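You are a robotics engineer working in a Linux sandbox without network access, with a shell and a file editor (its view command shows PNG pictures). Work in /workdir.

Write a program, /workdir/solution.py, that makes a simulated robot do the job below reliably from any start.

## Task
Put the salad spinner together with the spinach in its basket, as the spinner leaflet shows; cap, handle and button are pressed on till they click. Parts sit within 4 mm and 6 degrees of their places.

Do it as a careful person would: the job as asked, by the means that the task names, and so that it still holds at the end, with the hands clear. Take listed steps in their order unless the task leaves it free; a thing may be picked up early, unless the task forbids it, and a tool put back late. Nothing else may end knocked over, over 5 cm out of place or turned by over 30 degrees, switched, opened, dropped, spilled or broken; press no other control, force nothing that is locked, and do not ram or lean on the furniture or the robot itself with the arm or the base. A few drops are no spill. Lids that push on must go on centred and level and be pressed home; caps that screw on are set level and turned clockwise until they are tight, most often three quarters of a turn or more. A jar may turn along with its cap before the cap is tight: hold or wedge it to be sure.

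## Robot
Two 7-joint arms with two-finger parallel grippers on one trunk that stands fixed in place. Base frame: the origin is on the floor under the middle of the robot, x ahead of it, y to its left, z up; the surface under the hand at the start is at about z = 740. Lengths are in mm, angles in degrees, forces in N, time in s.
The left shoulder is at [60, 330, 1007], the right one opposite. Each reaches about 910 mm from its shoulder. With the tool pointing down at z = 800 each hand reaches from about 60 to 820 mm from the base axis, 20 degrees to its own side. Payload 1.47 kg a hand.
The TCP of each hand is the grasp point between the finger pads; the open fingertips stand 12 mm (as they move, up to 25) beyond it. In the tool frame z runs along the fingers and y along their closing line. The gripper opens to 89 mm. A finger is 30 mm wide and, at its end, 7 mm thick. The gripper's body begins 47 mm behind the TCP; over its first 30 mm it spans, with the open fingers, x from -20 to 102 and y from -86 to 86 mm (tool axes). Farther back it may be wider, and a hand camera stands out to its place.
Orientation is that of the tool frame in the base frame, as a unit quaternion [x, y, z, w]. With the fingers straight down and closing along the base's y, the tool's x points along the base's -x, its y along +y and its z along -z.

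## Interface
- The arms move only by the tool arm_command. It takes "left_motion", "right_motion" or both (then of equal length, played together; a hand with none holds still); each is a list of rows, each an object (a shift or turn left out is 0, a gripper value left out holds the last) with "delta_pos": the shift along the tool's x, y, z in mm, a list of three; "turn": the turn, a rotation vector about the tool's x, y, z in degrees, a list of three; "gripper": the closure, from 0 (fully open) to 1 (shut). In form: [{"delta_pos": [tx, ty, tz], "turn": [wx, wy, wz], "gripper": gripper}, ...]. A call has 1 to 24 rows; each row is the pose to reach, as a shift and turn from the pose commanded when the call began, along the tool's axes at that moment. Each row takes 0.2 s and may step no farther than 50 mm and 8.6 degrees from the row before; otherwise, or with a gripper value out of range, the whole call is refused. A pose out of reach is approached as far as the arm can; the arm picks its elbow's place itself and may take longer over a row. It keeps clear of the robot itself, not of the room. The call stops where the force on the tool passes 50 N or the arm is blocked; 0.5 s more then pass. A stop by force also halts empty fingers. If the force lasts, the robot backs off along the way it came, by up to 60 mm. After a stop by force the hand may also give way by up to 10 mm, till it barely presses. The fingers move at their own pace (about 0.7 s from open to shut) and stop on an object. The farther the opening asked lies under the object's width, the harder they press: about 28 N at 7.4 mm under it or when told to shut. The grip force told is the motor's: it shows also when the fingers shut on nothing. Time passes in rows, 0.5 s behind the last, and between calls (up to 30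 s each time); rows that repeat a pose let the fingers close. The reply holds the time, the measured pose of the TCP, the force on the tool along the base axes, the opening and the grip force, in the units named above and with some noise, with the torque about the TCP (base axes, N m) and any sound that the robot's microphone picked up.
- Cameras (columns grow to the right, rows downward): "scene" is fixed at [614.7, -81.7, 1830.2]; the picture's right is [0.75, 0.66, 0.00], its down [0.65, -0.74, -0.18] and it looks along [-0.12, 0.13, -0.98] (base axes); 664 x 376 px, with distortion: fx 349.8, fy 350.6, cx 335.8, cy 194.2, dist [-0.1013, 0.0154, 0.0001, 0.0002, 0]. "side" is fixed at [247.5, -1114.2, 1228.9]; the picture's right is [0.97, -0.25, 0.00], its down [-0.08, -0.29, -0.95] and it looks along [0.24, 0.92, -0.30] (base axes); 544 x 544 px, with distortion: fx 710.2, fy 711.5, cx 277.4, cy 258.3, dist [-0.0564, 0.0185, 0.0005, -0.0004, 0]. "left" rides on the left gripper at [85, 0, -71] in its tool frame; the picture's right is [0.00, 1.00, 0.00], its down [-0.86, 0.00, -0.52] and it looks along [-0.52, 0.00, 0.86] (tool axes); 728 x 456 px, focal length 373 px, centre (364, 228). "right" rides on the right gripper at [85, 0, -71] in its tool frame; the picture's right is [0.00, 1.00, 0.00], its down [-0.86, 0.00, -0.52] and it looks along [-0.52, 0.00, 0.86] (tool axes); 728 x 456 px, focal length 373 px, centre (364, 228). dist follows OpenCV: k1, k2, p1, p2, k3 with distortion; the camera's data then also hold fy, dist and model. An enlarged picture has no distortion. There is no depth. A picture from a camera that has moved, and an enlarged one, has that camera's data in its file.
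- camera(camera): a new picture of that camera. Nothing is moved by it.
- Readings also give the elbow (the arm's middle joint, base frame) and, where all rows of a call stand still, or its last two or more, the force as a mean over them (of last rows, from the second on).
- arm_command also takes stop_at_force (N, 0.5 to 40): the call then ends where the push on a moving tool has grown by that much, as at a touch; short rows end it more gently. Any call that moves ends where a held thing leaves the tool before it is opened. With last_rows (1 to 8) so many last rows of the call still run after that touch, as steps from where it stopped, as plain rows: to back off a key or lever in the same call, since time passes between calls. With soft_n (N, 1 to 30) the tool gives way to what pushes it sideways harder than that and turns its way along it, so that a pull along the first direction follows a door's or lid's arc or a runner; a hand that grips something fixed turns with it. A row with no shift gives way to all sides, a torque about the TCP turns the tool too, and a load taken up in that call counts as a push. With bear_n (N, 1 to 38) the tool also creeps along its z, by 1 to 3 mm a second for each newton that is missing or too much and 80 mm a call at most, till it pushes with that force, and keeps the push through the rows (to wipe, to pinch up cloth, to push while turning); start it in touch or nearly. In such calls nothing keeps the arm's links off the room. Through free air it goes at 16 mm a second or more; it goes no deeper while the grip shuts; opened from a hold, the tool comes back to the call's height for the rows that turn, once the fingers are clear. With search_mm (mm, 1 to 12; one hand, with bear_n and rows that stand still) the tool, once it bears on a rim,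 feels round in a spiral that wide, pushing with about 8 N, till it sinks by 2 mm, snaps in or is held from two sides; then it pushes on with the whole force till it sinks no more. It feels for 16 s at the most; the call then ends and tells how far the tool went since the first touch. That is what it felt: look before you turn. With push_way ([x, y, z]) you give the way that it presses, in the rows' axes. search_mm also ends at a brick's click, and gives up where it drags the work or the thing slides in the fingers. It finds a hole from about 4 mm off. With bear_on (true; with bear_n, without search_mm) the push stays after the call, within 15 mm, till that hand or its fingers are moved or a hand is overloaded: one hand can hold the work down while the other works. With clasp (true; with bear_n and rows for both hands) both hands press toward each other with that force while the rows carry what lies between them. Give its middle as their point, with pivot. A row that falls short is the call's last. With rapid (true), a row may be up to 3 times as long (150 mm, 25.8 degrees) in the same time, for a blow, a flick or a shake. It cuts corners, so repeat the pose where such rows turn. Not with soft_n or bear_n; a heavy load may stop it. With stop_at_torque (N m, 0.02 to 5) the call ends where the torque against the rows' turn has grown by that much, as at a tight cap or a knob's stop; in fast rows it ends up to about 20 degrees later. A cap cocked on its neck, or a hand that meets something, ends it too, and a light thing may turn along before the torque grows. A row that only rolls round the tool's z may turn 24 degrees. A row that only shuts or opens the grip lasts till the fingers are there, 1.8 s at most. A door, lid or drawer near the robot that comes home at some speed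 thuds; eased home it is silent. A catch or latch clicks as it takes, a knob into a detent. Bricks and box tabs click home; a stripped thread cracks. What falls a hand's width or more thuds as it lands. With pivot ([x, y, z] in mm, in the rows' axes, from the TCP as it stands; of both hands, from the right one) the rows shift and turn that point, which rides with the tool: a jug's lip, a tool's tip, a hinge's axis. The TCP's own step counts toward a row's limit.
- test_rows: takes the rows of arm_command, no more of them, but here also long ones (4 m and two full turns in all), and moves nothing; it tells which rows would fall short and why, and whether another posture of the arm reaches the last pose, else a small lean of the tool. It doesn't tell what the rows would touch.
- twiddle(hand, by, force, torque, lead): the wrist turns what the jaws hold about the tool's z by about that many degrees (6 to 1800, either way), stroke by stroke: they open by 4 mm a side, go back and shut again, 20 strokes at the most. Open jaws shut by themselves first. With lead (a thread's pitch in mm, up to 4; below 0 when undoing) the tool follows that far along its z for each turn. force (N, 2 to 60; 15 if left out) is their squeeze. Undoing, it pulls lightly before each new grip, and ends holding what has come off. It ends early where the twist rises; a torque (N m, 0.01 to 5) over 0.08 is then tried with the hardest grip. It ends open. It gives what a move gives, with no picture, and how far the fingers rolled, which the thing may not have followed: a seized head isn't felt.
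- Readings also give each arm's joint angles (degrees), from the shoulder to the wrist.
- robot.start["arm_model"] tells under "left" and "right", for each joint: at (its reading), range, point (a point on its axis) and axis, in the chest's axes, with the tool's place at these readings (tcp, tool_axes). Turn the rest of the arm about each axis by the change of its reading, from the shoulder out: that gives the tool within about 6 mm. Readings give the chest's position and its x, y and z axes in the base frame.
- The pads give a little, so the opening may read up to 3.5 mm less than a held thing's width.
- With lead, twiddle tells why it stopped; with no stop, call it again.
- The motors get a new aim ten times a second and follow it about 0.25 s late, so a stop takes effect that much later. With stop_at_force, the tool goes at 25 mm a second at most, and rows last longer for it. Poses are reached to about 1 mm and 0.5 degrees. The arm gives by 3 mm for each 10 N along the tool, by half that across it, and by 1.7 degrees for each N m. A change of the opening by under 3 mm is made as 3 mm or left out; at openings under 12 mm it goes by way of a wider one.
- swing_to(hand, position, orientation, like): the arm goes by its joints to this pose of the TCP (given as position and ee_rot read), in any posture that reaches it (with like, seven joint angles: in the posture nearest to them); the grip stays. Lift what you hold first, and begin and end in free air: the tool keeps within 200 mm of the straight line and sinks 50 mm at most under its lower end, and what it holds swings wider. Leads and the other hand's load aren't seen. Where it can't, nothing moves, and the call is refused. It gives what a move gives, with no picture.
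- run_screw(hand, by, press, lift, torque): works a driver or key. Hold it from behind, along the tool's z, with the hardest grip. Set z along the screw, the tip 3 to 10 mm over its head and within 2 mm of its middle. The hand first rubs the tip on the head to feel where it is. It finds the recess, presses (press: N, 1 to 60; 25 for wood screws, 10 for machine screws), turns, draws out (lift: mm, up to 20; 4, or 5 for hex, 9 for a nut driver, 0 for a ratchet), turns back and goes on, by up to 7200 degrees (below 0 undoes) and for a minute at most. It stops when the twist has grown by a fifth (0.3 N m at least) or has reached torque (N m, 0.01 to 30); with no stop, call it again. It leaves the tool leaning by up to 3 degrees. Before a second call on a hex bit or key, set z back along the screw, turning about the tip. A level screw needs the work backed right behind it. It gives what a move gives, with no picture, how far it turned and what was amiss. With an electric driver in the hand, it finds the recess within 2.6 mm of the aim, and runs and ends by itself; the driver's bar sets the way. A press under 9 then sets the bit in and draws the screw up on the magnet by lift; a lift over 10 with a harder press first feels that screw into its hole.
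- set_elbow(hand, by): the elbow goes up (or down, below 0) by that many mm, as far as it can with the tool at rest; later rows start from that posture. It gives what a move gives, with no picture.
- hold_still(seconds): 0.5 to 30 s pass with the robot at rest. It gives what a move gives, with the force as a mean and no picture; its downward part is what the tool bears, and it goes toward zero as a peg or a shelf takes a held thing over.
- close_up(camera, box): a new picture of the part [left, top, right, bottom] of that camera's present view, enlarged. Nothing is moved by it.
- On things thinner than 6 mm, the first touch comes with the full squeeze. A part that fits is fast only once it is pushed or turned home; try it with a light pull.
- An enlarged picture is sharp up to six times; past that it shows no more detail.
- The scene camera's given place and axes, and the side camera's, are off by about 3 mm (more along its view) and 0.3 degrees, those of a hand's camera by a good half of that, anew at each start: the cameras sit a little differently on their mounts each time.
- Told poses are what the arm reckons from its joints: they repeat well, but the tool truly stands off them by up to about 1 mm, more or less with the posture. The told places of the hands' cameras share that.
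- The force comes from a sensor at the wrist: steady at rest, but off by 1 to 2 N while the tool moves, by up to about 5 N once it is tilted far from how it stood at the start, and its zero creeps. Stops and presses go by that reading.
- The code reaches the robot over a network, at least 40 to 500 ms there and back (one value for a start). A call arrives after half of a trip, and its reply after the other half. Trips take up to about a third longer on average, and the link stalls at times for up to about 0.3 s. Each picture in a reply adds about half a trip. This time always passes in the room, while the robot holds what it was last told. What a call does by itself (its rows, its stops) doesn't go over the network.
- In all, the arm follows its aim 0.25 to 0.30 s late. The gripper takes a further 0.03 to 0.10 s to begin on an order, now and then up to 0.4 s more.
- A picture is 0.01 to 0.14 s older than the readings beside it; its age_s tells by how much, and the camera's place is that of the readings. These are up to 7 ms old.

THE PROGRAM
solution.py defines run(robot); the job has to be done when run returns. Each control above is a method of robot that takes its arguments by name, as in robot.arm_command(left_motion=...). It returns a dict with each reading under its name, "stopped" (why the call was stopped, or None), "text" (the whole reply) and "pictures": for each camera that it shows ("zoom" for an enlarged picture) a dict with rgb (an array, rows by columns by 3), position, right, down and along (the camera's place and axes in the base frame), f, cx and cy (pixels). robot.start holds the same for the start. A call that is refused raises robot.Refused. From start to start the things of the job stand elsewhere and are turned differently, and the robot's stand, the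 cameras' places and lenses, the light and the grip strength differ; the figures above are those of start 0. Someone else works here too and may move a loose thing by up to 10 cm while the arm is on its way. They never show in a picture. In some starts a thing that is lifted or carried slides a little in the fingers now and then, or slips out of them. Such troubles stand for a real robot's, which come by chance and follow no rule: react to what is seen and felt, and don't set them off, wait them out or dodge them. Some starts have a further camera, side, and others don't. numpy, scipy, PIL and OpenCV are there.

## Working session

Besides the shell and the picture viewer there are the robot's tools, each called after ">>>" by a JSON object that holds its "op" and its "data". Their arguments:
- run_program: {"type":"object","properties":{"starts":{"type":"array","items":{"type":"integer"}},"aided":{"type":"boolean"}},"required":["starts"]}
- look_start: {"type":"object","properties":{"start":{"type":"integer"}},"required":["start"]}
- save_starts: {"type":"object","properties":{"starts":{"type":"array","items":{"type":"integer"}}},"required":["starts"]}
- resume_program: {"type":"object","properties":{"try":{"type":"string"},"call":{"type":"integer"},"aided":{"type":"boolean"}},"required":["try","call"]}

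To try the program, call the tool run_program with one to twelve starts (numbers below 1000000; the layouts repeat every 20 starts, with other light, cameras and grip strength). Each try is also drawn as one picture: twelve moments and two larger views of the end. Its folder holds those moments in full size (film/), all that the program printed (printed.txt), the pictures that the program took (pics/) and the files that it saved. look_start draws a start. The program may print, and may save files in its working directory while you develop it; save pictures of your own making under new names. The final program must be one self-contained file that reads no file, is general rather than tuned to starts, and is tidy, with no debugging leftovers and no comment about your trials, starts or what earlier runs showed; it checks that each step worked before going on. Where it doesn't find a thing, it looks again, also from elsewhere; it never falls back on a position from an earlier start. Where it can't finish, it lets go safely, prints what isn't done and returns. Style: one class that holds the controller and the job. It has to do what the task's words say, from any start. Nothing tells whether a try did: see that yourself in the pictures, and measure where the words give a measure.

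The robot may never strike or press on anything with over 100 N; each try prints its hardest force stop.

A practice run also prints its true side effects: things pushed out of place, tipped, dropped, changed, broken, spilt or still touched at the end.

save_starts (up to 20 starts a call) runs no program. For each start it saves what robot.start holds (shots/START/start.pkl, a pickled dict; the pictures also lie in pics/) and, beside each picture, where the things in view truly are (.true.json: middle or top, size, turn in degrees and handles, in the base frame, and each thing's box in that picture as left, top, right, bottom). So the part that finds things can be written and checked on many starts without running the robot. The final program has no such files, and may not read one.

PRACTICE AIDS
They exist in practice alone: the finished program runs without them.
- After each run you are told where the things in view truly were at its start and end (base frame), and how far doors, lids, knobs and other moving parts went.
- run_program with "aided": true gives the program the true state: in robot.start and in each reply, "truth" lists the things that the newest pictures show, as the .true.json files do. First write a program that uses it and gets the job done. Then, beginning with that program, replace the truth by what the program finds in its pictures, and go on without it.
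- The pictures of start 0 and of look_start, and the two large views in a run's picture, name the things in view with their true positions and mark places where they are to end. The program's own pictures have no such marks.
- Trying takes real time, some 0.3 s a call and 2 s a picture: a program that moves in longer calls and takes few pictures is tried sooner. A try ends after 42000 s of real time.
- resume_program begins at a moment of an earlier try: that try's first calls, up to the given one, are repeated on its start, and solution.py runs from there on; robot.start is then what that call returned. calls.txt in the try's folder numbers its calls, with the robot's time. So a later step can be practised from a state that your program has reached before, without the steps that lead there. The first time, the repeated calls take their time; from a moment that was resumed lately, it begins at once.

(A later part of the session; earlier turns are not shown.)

```bash
cd /workdir && cat src/b_shapes.py src/c_parts.py src/d_vision.py
```

```text
# -------------------------------------------------------------- shape models

GRAIN = 0.25


def ring(sides, start=0.0):
    return np.array([heading(start + 360 * i / sides)[:2] for i in range(sides)])


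def cogs(teeth, root, tip_width, root_width):
    """Outline of a gear of tip radius 1 that has a tooth on its x axis."""
    tooth = np.array([[root, -root_width], [1, -tip_width], [1, tip_width], [root, root_width]])
    return np.vstack([tooth @ turn(360 * i / teeth * Z)[:2, :2].T for i in range(teeth)])


SQUARE = ring(4, 45) * np.sqrt(2)


def loft(profile, outline=ring(48), at=(0, 0), spacing=0.6, solid=True):
    """A body swept from an outline, scaled by a profile of (radius, height) that runs up its outside.

    It holds points along all edges of its mesh with the normals of the two faces that meet there,
    and a raster of its section for tests of what it hides."""
    profile, centre = np.array(profile, float), np.array([*at, 0.0])
    grid = np.dstack([profile[:, :1] * outline[:, 0], profile[:, :1] * outline[:, 1],
                      np.repeat(profile[:, 1:], len(outline), 1)])
    beside = np.roll(grid, -1, 1)
    normals = unit(np.cross(beside[1:] - grid[:-1], grid[1:] - beside[:-1]))
    edges = [(grid[1:-1], beside[1:-1], normals[:-1], normals[1:]),
             (grid[:-1], grid[1:], np.roll(normals, 1, 1), normals)]
    start, end, one, other = (np.vstack([e[k].reshape(-1, 3) for e in edges]) for k in range(4))
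    count = np.ceil(np.linalg.norm(end - start, axis=1) / spacing).astype(int)
    edge = np.repeat(np.arange(len(count)), count)
    share = np.concatenate([(np.arange(n) + 0.5) / max(n, 1) for n in count])[:, None]
    floor = profile[:, 1].min()
    corners = np.round((profile - [0, floor]) / GRAIN).astype(np.int32)
    section = cv2.fillPoly(np.zeros(corners.max(0)[::-1] + 2, np.uint8), [corners], int(solid))
    dense = np.vstack([np.linspace(a, b, 12) for a, b in zip(outline, np.roll(outline, -1, 0))])
    return Record(points=start[edge] + share * (end - start)[edge] + centre, along=unit(end - start)[edge],
                  one=one[edge], other=other[edge], centre=centre, floor=floor,
                  section=cv2.erode(section, np.ones((3, 3), np.uint8)) > 0,
                  angles=np.arctan2(dense[:, 1], dense[:, 0]), radii=np.linalg.norm(dense, axis=1))


def inside(body, points):
    local = points - body.centre
    row = np.round((local[..., 2] - body.floor) / GRAIN).astype(int)
    reach = np.hypot(local[..., 0], local[..., 1])
    near = (row >= 0) & (row < body.section.shape[0]) & (reach < body.section.shape[1] * GRAIN * body.radii.max())
    scale = np.interp(np.arctan2(local[near][:, 1], local[near][:, 0]), body.angles, body.radii, period=2 * np.pi)
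    column = np.minimum(np.round(reach[near] / scale / GRAIN).astype(int), body.section.shape[1] - 1)
    near[near] = body.section[row[near], column]
    return near


def fingertip(opening):
    """How far the fingertips stand beyond the TCP."""
    return np.sqrt(55.0 ** 2 - (opening / 2 - 9) ** 2) - 30.0


def finger_boxes(opening):
    """The finger on the tool's +y side as boxes (low corner, high corner)."""
    half, tip = opening / 2, fingertip(opening)
    return np.array([[[-15.5, half, tip - 40], [15.5, half + 6.5, tip]],
                     [[-9, half + 6, tip - 55], [9, half + 14, tip - 8]],
                     [[-14, half + 1, tip - 75], [14, half + 17, tip - 40]]])


def hidden(view, points, bodies):
    """Which points the given (shape, pose) pairs or the fingers hide from a view."""
    steps = np.concatenate([np.arange(0.8, 20, 0.8), np.arange(20, 130, 1.8)])
    rays = points[:, None] + unit(view.origin - points)[:, None] * steps[:, None]
    covered = np.zeros(len(points), bool)
    for shape, pose in bodies:
        local = apply(inverse(pose), rays)
        for body in shape:
            covered |= inside(body, local).any(1)
    return covered | behind_fingers(view, points)


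def behind_fingers(view, points, margin=1.2):
    covered = np.zeros(points.shape[:-1], bool)
    if view.tool is None:
        return covered
    eye = apply(inverse(view.tool), view.origin)
    way = apply(inverse(view.tool), points) - eye + 1e-6
    for box in finger_boxes(view.opening):
        for side in (1, -1):
            low, high = np.sort(box * [1, side, 1], 0)
            a, b = (low - margin - eye) / way, (high + margin - eye) / way
            enter, leave = np.minimum(a, b).max(-1), np.maximum(a, b).min(-1)
            covered |= (enter < leave) & (enter < 1) & (leave > 0)
    return covered


def contour(view, shape, pose, others=(), most=500):
    """The points of a shape's outlines and creases that a view shows, and their directions."""
    eye = apply(inverse(pose), view.origin)
    points, along = [], []
    for body in shape:
        sight = unit(eye - body.points)
        a, b = (sight * body.one).sum(1), (sight * body.other).sum(1)
        sharp = (body.one * body.other).sum(1) < 0.78
        keep = ((a * b < 0) | (sharp & (a > 0) & (b > 0))) & (np.abs((sight * body.along).sum(1)) < 0.97)
        points.append(body.points[keep])
        along.append(body.along[keep])
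    points, along = np.vstack(points), np.vstack(along)
    shown = np.flatnonzero(in_picture(view, project(view, apply(pose, points)), 6))
    shown = shown[np.linspace(0, len(shown) - 1, min(len(shown), most)).astype(int)]
    shown = shown[~hidden(view, apply(pose, points[shown]), [(shape, pose), *others])]
    return points[shown], along[shown]
# ---------------------------------------------------------------- the parts

def rounded(radius, top, fillet):
    """Profile of a rounded upper edge and of the top behind it."""
    return [*((radius + fillet * (np.cos(a) - 1), top + fillet * (np.sin(a) - 1))
              for a in np.linspace(0, np.pi / 2, 5)), (0, top)]


def toothed(teeth, tip, root, height):
    return loft([(0, 0), (tip, 0), (tip, height), (0, height)], cogs(teeth, root / tip, 0.9 / tip, 1.9 / tip))


def part(colour, hull, body, key=(), pitch=0, period=0):
    """colour and hull (corners of the outer profile) serve to spot it. body is its main piece, which repeats
    every pitch degrees; key holds the pieces that tell its turn, which repeats every period degrees."""
    points = np.vstack([piece.points for piece in (*body, *key)])
    return Record(colour=colour, hull=np.array(hull, float), body=body, key=list(key), shape=[*body, *key],
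                  pitch=pitch, period=period, radius=np.hypot(*points.T[:2]).max(), height=points[:, 2].max(),
                  cloud=points[np.unique(np.round(points / 1.5), axis=0, return_index=True)[1]])


FINE = ring(96)
SOCKET, AXLE, CRANK = -50.0, 42.0, 21.0

PARTS = {
    'bowl': part('white', [(16, 4), (16, 8)], [
        loft([(0, 4), (16, 4), (16, 8), (5, 8), (5, 18.8), (1.5, 24), (0, 24)]),
        loft([(86, 94.5), (86, 95), (83.5, 95), (83.5, 94.5)], FINE)]),
    'basket': part('green', [(58, 0), (74, 72)], [
        loft([(5.7, 0), (58, 0), (73, 66), (74, 72), (71, 72), (55.5, 3), (10.5, 3), (10.5, 14.3), (5.7, 14.3),
              (5.7, 0)], FINE)]),
    'spinach': part('leaf', [(20, 8), (20, 30), (12, 40)], [loft([(0, 0), (14, 0), (20, 6), *rounded(20, 40, 8)])]),
    'disc': part('white', [(75, 6), (75, 8)], [
        loft([(0, 0), (67.4, 0), (69.3, 4), (69.3, 6), (75, 6), (75, 8), (12, 8), (12, 18), (7, 18), (7, 22),
              (6, 23), (0, 23)], FINE)], [
        loft([(4, 23), (4, 39), (2, 43), (0, 43)], SQUARE)], period=90),
    'lid': part('green', [(89, 6), (89, 10)], [
        loft([(7.8, 6), (79, 0), (81, 4), (81, 6), (89, 6), (89, 9), (88, 10), (7.8, 10), (7.8, 6)], FINE)], [
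        loft([(16.5, 10), (14.5, 10), (14.5, 25.2), (13.7, 26), (9.5, 26), (9.5, 10)], at=(SOCKET, 0)),
        loft([(7, 10), (5, 10), (5, 24), (3.5, 24), (3.5, 30.5), (2, 33), (0, 33)], at=(AXLE, 0))], period=360),
    'gear': part('orange', [(12, 0), (12, 16)], [toothed(12, 13, 10.4, 16)], [
        loft([(6.5, 16), (4.45, 16), (4.45, 0)], SQUARE, solid=False)], pitch=30, period=90),
    'wheel': part('white', [(29.5, 13)], [
        toothed(30, 30.7, 28.1, 13), loft([(7.5, 13), (5.5, 13), (5.5, 0)], solid=False)], [
        loft([(5.5, 13), (3.5, 13), (3.5, 24.4), (2, 27), (0, 27)], at=(CRANK, 0))], pitch=12, period=360),
    'cap': part('black', [(9.5, 0), (9.5, 14)], [loft([(0, 0), (9.5, 0), *rounded(9.5, 15, 2)])]),
    'handle': part('green', [(14, 6), (14, 18)], [
        loft([(0, 0), (9, 0), (9, 18.6), (11.5, 22.8), *rounded(11.5, 36, 4)])]),
    'button': part('red', [(9, 0), (13, 20), (13, 28)], [
        loft([(0, 0), (7, 0), (9, 2.7), (9, 20), (13, 20), *rounded(13, 30, 2.7)])]),
}




# -------------------------------------------------------------------- vision

def make_view(picture, tool, opening, shift=np.zeros(3), balance=np.ones(3)):
    """A hand camera's picture with the hand's state. shift corrects the camera's place, in its own axes,
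    and balance the colours."""
    u, _, vt = np.linalg.svd(np.array([picture[k] for k in ('right', 'down', 'along')]))
    return Record(rgb=np.float32(picture['rgb'][..., :3] * balance), axes=u @ vt,
                  origin=picture['position'] + shift @ u @ vt, tool=tool, opening=opening,
                  focal=picture['f'], centre=np.array([picture['cx'], picture['cy']]) - 0.5, cache={})


def project(view, points):
    local = (points - view.origin) @ view.axes.T
    return local[..., :2] / np.maximum(local[..., 2:], 1.0) * view.focal + view.centre


def in_picture(view, pixels, border=1):
    rows, columns = view.rgb.shape[:2]
    return ((pixels >= border) & (pixels <= [columns - 1 - border, rows - 1 - border])).all(-1)


def pixels_per_mm(view, point):
    return view.focal / max((point - view.origin) @ view.axes[2], 1.0)


def sample(image, pixels):
    """Bilinear samples of an image at pixels of any shape."""
    flat = pixels.reshape(-1, 2).astype(np.float32)
    padded = np.resize(flat, (-(-len(flat) // 1024), 1024, 2)) if len(flat) else np.zeros((1, 1024, 2), np.float32)
    values = cv2.remap(image, padded, None, cv2.INTER_LINEAR, borderMode=cv2.BORDER_REPLICATE)
    return values.reshape(-1, *image.shape[2:])[:len(flat)].reshape(*pixels.shape[:-1], *image.shape[2:])


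def smooth(view, blur):
    """The picture, blurred, on a scale that gives edges in the shade their due."""
    return cv2.GaussianBlur(16 * np.sqrt(view.rgb + 8), (0, 0), blur)


def tensor(view, blur):
    """Products of the colour gradients: xx, xy, yy."""
    blur = 1.25 ** round(np.log(max(blur, 1.0)) / np.log(1.25))
    if blur not in view.cache:
        gy, gx = np.gradient(smooth(view, blur) * blur, axis=(0, 1))
        view.cache[blur] = np.dstack([(gx * gx).sum(2), (gx * gy).sum(2), (gy * gy).sum(2)]).astype(np.float32)
    return view.cache[blur]


def edge_normals(view, points, along):
    way = unit(project(view, points + 0.1 * along) - project(view, points))
    return np.stack([-way[..., 1], way[..., 0]], -1)


def edge_score(view, points, along, blur, faint=2.0):
    """How well the picture's edges run along the given ones (about -1 to 1), averaged over the last axis."""
    pixels, n = project(view, points), edge_normals(view, points, along)
    t = sample(tensor(view, blur), pixels)
    total = t[..., 0] + t[..., 2]
    across = t[..., 0] * n[..., 0] ** 2 + 2 * t[..., 1] * n[..., 0] * n[..., 1] + t[..., 2] * n[..., 1] ** 2
    strength = np.sqrt(total) / (np.sqrt(total) + faint)
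    score = strength * (2 * (across / (total + 1e-6)) ** 2 - 0.75) / 1.25
    return np.where(in_picture(view, pixels), score, 0).mean(-1)


def nearest_edges(view, image, pixels, normals, reach):
    """Offset along each normal to the clearest edge within reach, and that edge's strength."""
    offsets = np.arange(-np.ceil(reach) - 2, np.ceil(reach) + 3)
    line = pixels[:, None] + normals[:, None] * offsets[:, None]
    side = 1.5 * normals[:, None, ::-1] * [1, -1]
    colours = (sample(image, line - side) + sample(image, line) + sample(image, line + side)) / 3
    slope = np.linalg.norm(colours[:, 2:] - colours[:, :-2], axis=2) / 2
    before, middle, after = slope[:, :-2], slope[:, 1:-1], slope[:, 2:]
    crest = (middle >= before) & (middle > after) & in_picture(view, line[:, 2:-2])
    merit = crest * np.sqrt(middle) * np.exp(-0.7 * (offsets[2:-2] / reach) ** 2)
    row, best = np.arange(len(pixels)), merit.argmax(1)
    a, b, c = before[row, best], middle[row, best], after[row, best]
    fraction = np.clip(0.5 * (a - c) / np.minimum(a - 2 * b + c, -1e-6), -0.5, 0.5)
    return offsets[2:-2][best] + fraction, b * crest[row, best]


def nudged(pose, change, axes):
    """A pose shifted along and turned about the given axes, at its own origin."""
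    return frame(pose[:3, 3] + axes @ change[:3], turn(axes @ change[3:]) @ pose[:3, :3])


def fit(view, shape, guess, spread, others=(), axes=np.eye(3), reach=2.0):
    """Fit a shape to the edges in a view.

    spread: how far the guess may be off (three shifts, three turns, in the given axes);
    reach: how far from the guess, in mm, edges are sought."""
    spread, image, change = np.maximum(np.array(spread, float), 1e-3), smooth(view, 1.0), np.zeros(6)
    for narrowing in (1, 0.7, 0.45, 0.3, 0.2, 0.12):
        pose = nudged(guess, change, axes)
        points, along = contour(view, shape, pose, others)
        if len(points) < 12:
            break
        world = apply(pose, points)
        pixels, normals = project(view, world), edge_normals(view, world, along @ pose[:3, :3].T)
        span = max(2.5, reach * narrowing * pixels_per_mm(view, world.mean(0)))
        gaps, strength = nearest_edges(view, image, pixels, normals, span)
        probes = [apply(nudged(guess, change + 0.01 * step, axes), points) for step in np.eye(6)]
        slopes = np.stack([((project(view, p) - pixels) * normals).sum(1) / 0.01 for p in probes], 1)
        trust = np.clip((strength - 0.5) / 2.0, 0, 1) * 150 / max(len(points), 150) / span ** 2
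        step = np.zeros(6)
        for cut in (1.5, 1.0, 0.7, 0.7):
            weight = trust * np.clip(1 - ((gaps - slopes @ step) / (cut * span)) ** 2, 0, 1) ** 2
            normal = slopes.T @ (slopes * weight[:, None]) + np.diag(spread ** -2)
            step = np.linalg.solve(normal, slopes.T @ (weight * gaps) - change / spread ** 2)
        change += step
    return nudged(guess, change, axes)


def agreement(view, shape, pose, others=(), shifts=np.zeros((1, 3)), blur=0.2):
    """The edge score of a shape at a pose, for each of some shifts; blur in mm."""
    points, along = contour(view, shape, pose, others, most=160)
    if len(points) < 12:
        return np.zeros(len(shifts))
    world = apply(pose, points)
    return edge_score(view, world + shifts[:, None], along @ pose[:3, :3].T, blur * pixels_per_mm(view, world.mean(0)))
```

```bash
cd /workdir && cat src/e_search.py src/f_arm.py; cat dev.py | head -80
```

```text
def tint(view, colour):
    """How much of a colour each pixel has; a part of that colour stands out by about 1."""
    if colour not in view.cache:
        r, g, b = cv2.split(cv2.GaussianBlur(view.rgb, (0, 0), 0.8))
        green = np.clip((g - np.maximum(0.9 * r, b)) / (g + 15) / 0.25, 0, 1)
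        view.cache[colour] = np.float32({
            'green': lambda: green * np.clip((g - 30) / 50, 0, 1),
            'leaf': lambda: green * np.clip((190 - g) / 70, 0, 1),
            'red': lambda: np.clip(((r - np.maximum(g, b)) / (r + 15) - 0.3) / 0.2, 0, 1),
            'orange': lambda: np.clip((np.minimum(r - g, 0.8 * (g - b) * r / (g + 15)) / (r + 15) - 0.1) / 0.2, 0, 1.5),
            'black': lambda: np.clip((135 - view.rgb.max(2)) / 50, 0, 1) * (1 - green),
            'white': lambda: np.minimum(np.minimum(r, g), b) / 25,
        }[colour]())
    return view.cache[colour]


def stand_out(view, part, feet):
    """How well the part's outline, standing at each of these places, parts its colour from the rest."""
    ways = ring(20)
    sight = feet + part.hull[-1, 1] * Z - view.origin
    slant = sight[:, :2] @ ways.T / -sight[:, 2:]
    radius, height = np.moveaxis(part.hull[(part.hull[:, 0] + slant[..., None] * part.hull[:, 1]).argmax(2)], 2, 0)
    margin = 2.0 + 0.04 * part.hull[:, 0].max()
    levels, seen = [], True
    for offset in (-margin, margin):
        points = feet[:, None] + np.dstack([(radius + offset)[..., None] * ways, height])
        pixels = project(view, points)
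        levels.append(sample(tint(view, part.colour), pixels))
        seen = seen & (sample(clear_of_fingers(view), pixels) > 0.5) & in_picture(view, pixels)
    return (np.clip(levels[0] - levels[1], -1, 1) * seen).sum(1) / np.maximum(seen.sum(1), 15)


def clear_of_fingers(view):
    if 'clear' not in view.cache:
        mask = np.ones(view.rgb.shape[:2], np.float32)
        for low, high in finger_boxes(view.opening):
            corners = np.stack(np.meshgrid(*zip(low - 1.5, high + 1.5)), -1).reshape(-1, 3)
            for side in (1, -1):
                pixels = project(view, apply(view.tool, corners * [1, side, 1]))
                cv2.fillConvexPoly(mask, cv2.convexHull(pixels.astype(np.int32)), 0)
        view.cache['clear'] = mask
    return view.cache['clear']


def spots(view, part, centre, reach, most=4):
    """The likeliest places of a part within reach of a centre, as (score, place), best first."""
    step = 1.5 + part.hull[:, 0].max() / 30
    feet = lattice(centre, reach, step)
    pixels = project(view, feet + part.hull[-1, 1] * Z)
    feet = feet[in_picture(view, pixels)]
    found = []
    scores = stand_out(view, part, feet) if len(feet) else []
    while len(found) < most and len(feet):
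        near = lattice(feet[scores.argmax()], step, step / 4)
        fine = stand_out(view, part, near)
        weight = np.exp((fine - fine.max()) / 0.02)
        found.append((fine.max(), weight @ near / weight.sum()))
        others = np.linalg.norm(feet - found[-1][1], axis=1) > 1.5 * part.hull[:, 0].max()
        feet, scores = feet[others], scores[others]
    return sorted(found, key=lambda spot: -spot[0])


def lattice(centre, reach, step, axes=np.eye(3)[:2]):
    line = np.arange(-round(reach / step), round(reach / step) + 1) * step
    return centre + np.stack(np.meshgrid(*[line] * len(axes)), -1).reshape(-1, len(axes)) @ axes


def colour_balance(view):
    """Gains that make the palest things in a view, short of glare, neutral."""
    pixels = view.rgb[(view.rgb.max(2) < 250) & (clear_of_fingers(view) > 0)]
    paleness = pixels.min(1)
    pale = np.median(pixels[paleness >= np.percentile(paleness, 88)], 0)
    return np.clip(pale.mean() / pale, 0.75, 1.3)


def camera_shift(view):
    """Where the camera truly sits, from where it sees the fingers: a shift in its own axes."""
    half, tip = view.opening / 2, fingertip(view.opening)
    fingers = [loft([(0, tip - length), (1, tip - length), (1, tip - inset), (0, tip - inset)],
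                    SQUARE * [width / 2, thickness / 2], at=(0, side * (half + middle)))
               for width, thickness, middle, length, inset in FINGER_LAYERS for side in (1, -1)]
    bare = Record(**{**vars(view), 'tool': None})
    guess = best_shift(bare, fingers, [view.tool], lattice(np.zeros(3), 5, 1, view.axes))
    seen = fit(bare, fingers, guess, [2, 2, 3, 0, 0, 0], axes=view.axes.T, reach=1.5)
    return view.axes @ (view.tool - seen)[:3, 3] * (agreement(bare, fingers, seen)[0] > 0.25)


FINGER_LAYERS = [(29, 2, 1, 39, 1.9), (31, 4.5, 4.25, 41, 1.4)]


def best_shift(view, shape, poses, shifts, others=(), blur=0.6):
    """Of some poses, each under some shifts, the one that best agrees with the view."""
    scores = np.array([agreement(view, shape, pose, others, shifts, blur) for pose in poses])
    pose, shift = np.unravel_index(scores.argmax(), scores.shape)
    return shifted(poses[pose], shifts[shift])


def spun(pose, angles):
    return [pose @ upright(np.zeros(3), angle) for angle in angles]


def measure(view, part, guesses, shifts, spread, others=(), axes=np.eye(3), turn_known=True):
    """A part's pose and its edge score. The search starts from each guess under each shift."""
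    if not turn_known and part.pitch:
        guesses = [pose for guess in guesses for pose in spun(guess, np.arange(0, part.pitch, part.pitch / 6))]
    shape = part.shape if turn_known else part.body
    pose = best_shift(view, shape, guesses, shifts, others)
    if part.key and not turn_known:
        pose = fit(view, shape, pose, spread, others, axes)
        turns = spun(pose, np.arange(0, part.period, part.pitch or 3))
        pose = best_shift(view, part.key, turns, np.zeros((1, 3)), [*others, (part.body, pose)], blur=0.4)
    pose = fit(view, part.shape, pose, spread, others, axes)
    return pose, agreement(view, part.shape, pose, others)[0]


# ------------------------------------------------------------ arms and hands

SIDE = {'left': 1, 'right': -1}
OTHER = {'left': 'right', 'right': 'left'}
WIDEST = 88.8
LENS = frame([85, 0, -71], np.array([[0, 1, 0], [-0.8563, 0, -0.5165], [-0.5165, 0, 0.8563]]).T)
LENS_SLANT, FOCAL, PICTURE = 31.1, 373.4, np.array([728, 456])


def pointing(yaw, pitch=0.0):
    """Tool axes: fingers down and camera opposite the yaw, then pitched towards the camera's side."""
    return turn(yaw * Z) @ np.diag([-1.0, 1.0, -1.0]) @ turn(pitch * Y)


def looking(target, distance, yaw, slant):
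    """The tool pose whose camera has the target in its middle, slanted so far from the vertical."""
    axes = pointing(yaw, LENS_SLANT - slant)
    return frame(target - axes @ apply(LENS, distance * Z), axes)


def hand_boxes(opening):
    """The half of a hand on the tool's +y side as boxes (low corner, high corner)."""
    knuckle = 53 + 0.42 * opening
    return np.vstack([finger_boxes(opening), [
        [[-14, 0, -43], [14, knuckle - 11, -34]], [[-14, 0, -75], [14, knuckle, -43]],
        [[-23, 0, -150], [23, 53, -46]], [[-45, 0, -290], [45, 45, -130]],
        [[72, 0, -104], [112, 24, -63]], [[0, 0, -150], [80, 12, -90]], [[-56, 0, -122], [0, 24, -80]]]])


def hand_points(opening):
    """Points all over a hand's surface, in the tool frame."""
    points = []
    for low, high in hand_boxes(opening):
        counts = np.ceil((high - low) / (3 if high[2] > -20 else 7)).astype(int)
        index = np.indices(counts + 1).reshape(3, -1).T
        points.append((low + index / counts * (high - low))[((index == 0) | (index == counts)).any(1)])
    return np.vstack([half * [1, side, 1] for half in points for side in (1, -1)])


def posture(shoulder, place, along):
    """With the TCP at a place and the fingers along a direction: how far the arm is stretched, where the
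    tool's x points when the last joint is in the middle of its range, and how far the wrist is bent."""
    line = place - 247 * along - shoulder
    across = line - (line @ along) * along
    line = line - 76 * unit(across)
    stretch = np.linalg.norm(line)
    bend = np.degrees(np.arccos(np.clip((stretch ** 2 + 351 ** 2 - 298 ** 2) / (702 * stretch), -1, 1))) + 13
    forearm = turn(bend * unit(np.cross(Z, line))) @ unit(line)
    return stretch, unit(forearm - (forearm @ along) * along), np.degrees(np.arccos(forearm @ along))


def wrist_roll(shoulder, pose):
    middle = posture(shoulder, pose[:3, 3], pose[:3, 2])[1]
    return np.degrees(np.arctan2(-middle @ pose[:3, 1], middle @ pose[:3, 0]))


def rolled(shoulder, place, along, roll):
    middle = posture(shoulder, place, along)[1]
    return frame(place, np.stack([middle, np.cross(along, middle), along], 1) @ turn(roll * Z))


def strain(shoulder, pose):
    """How awkward a pose is for an arm: 0 if it is easy, 100 or more if it is not to be had."""
    stretch, _, bend = posture(shoulder, pose[:3, 3], pose[:3, 2])
    return (np.interp(stretch, [150, 190, 590, 634, 640], [100, 0, 0, 5, 100])
            + np.interp(abs(wrist_roll(shoulder, pose)), [135, 162, 170], [0, 3, 100])
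            + np.interp(bend, [6, 12, 22], [100, 10, 0]))


def gap(a, b):
    """Distance and angle between two poses."""
    return np.linalg.norm((b - a)[:3, 3]), np.linalg.norm(turn_of(inverse(a) @ b))


def between(a, b, share):
    return frame(a[:3, 3] + share * (b - a)[:3, 3], a[:3, :3] @ turn(share * turn_of(inverse(a) @ b)))


def in_steps(poses, shift, angle=7.5):
    """The path through some poses, cut into equal steps no longer than shift and angle."""
    length = np.cumsum([0] + [1e-6 + max(np.divide(gap(a, b), (shift, angle))) for a, b in zip(poses, poses[1:])])
    count = int(np.ceil(length[-1]))
    marks = np.interp(np.arange(1, count + 1) / count * length[-1], length, np.arange(len(poses)) * (1 - 1e-9))
    return [between(poses[int(m)], poses[int(m) + 1], m % 1) for m in marks]
import glob,pickle,json,sys
_src=''.join(open(f).read() for f in sorted(glob.glob('/workdir/src/[a-y]_*.py')))
exec(compile(_src,'/workdir/built.py','exec'))
open('/workdir/built.py','w').write(_src)
np.set_printoptions(precision=2,suppress=True,linewidth=200)
def load(f): return make_view(pickle.load(open(f,'rb')))
def overlay(view,items,others=(),gamma=0.8,s=1):
    im=(255*(view.rgb/255)**gamma).astype(np.uint8)[:,:,::-1].copy()
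    if s!=1: im=cv2.resize(im,None,fx=s,fy=s,interpolation=cv2.INTER_CUBIC)
    for shape,pose in items:
        P,_=contour(view,shape,pose,others)
        for q in (project(view,apply(pose,P))+0.5)*s-0.5: cv2.circle(im,(int(round(q[0]*8)),int(round(q[1]*8))),5,(255,0,255),-1,cv2.LINE_AA,3)
    return im
def sheet(ims,out,cols=3,scale=1):
    h=max(i.shape[0] for i in ims); w=max(i.shape[1] for i in ims)
    W=np.zeros((h*((len(ims)+cols-1)//cols),w*cols,3),np.uint8)
    for k,i in enumerate(ims): W[k//cols*h:k//cols*h+i.shape[0],k%cols*w:k%cols*w+i.shape[1]]=i
    if scale!=1: W=cv2.resize(W,None,fx=scale,fy=scale,interpolation=cv2.INTER_AREA)
    cv2.imwrite(out,W)
```

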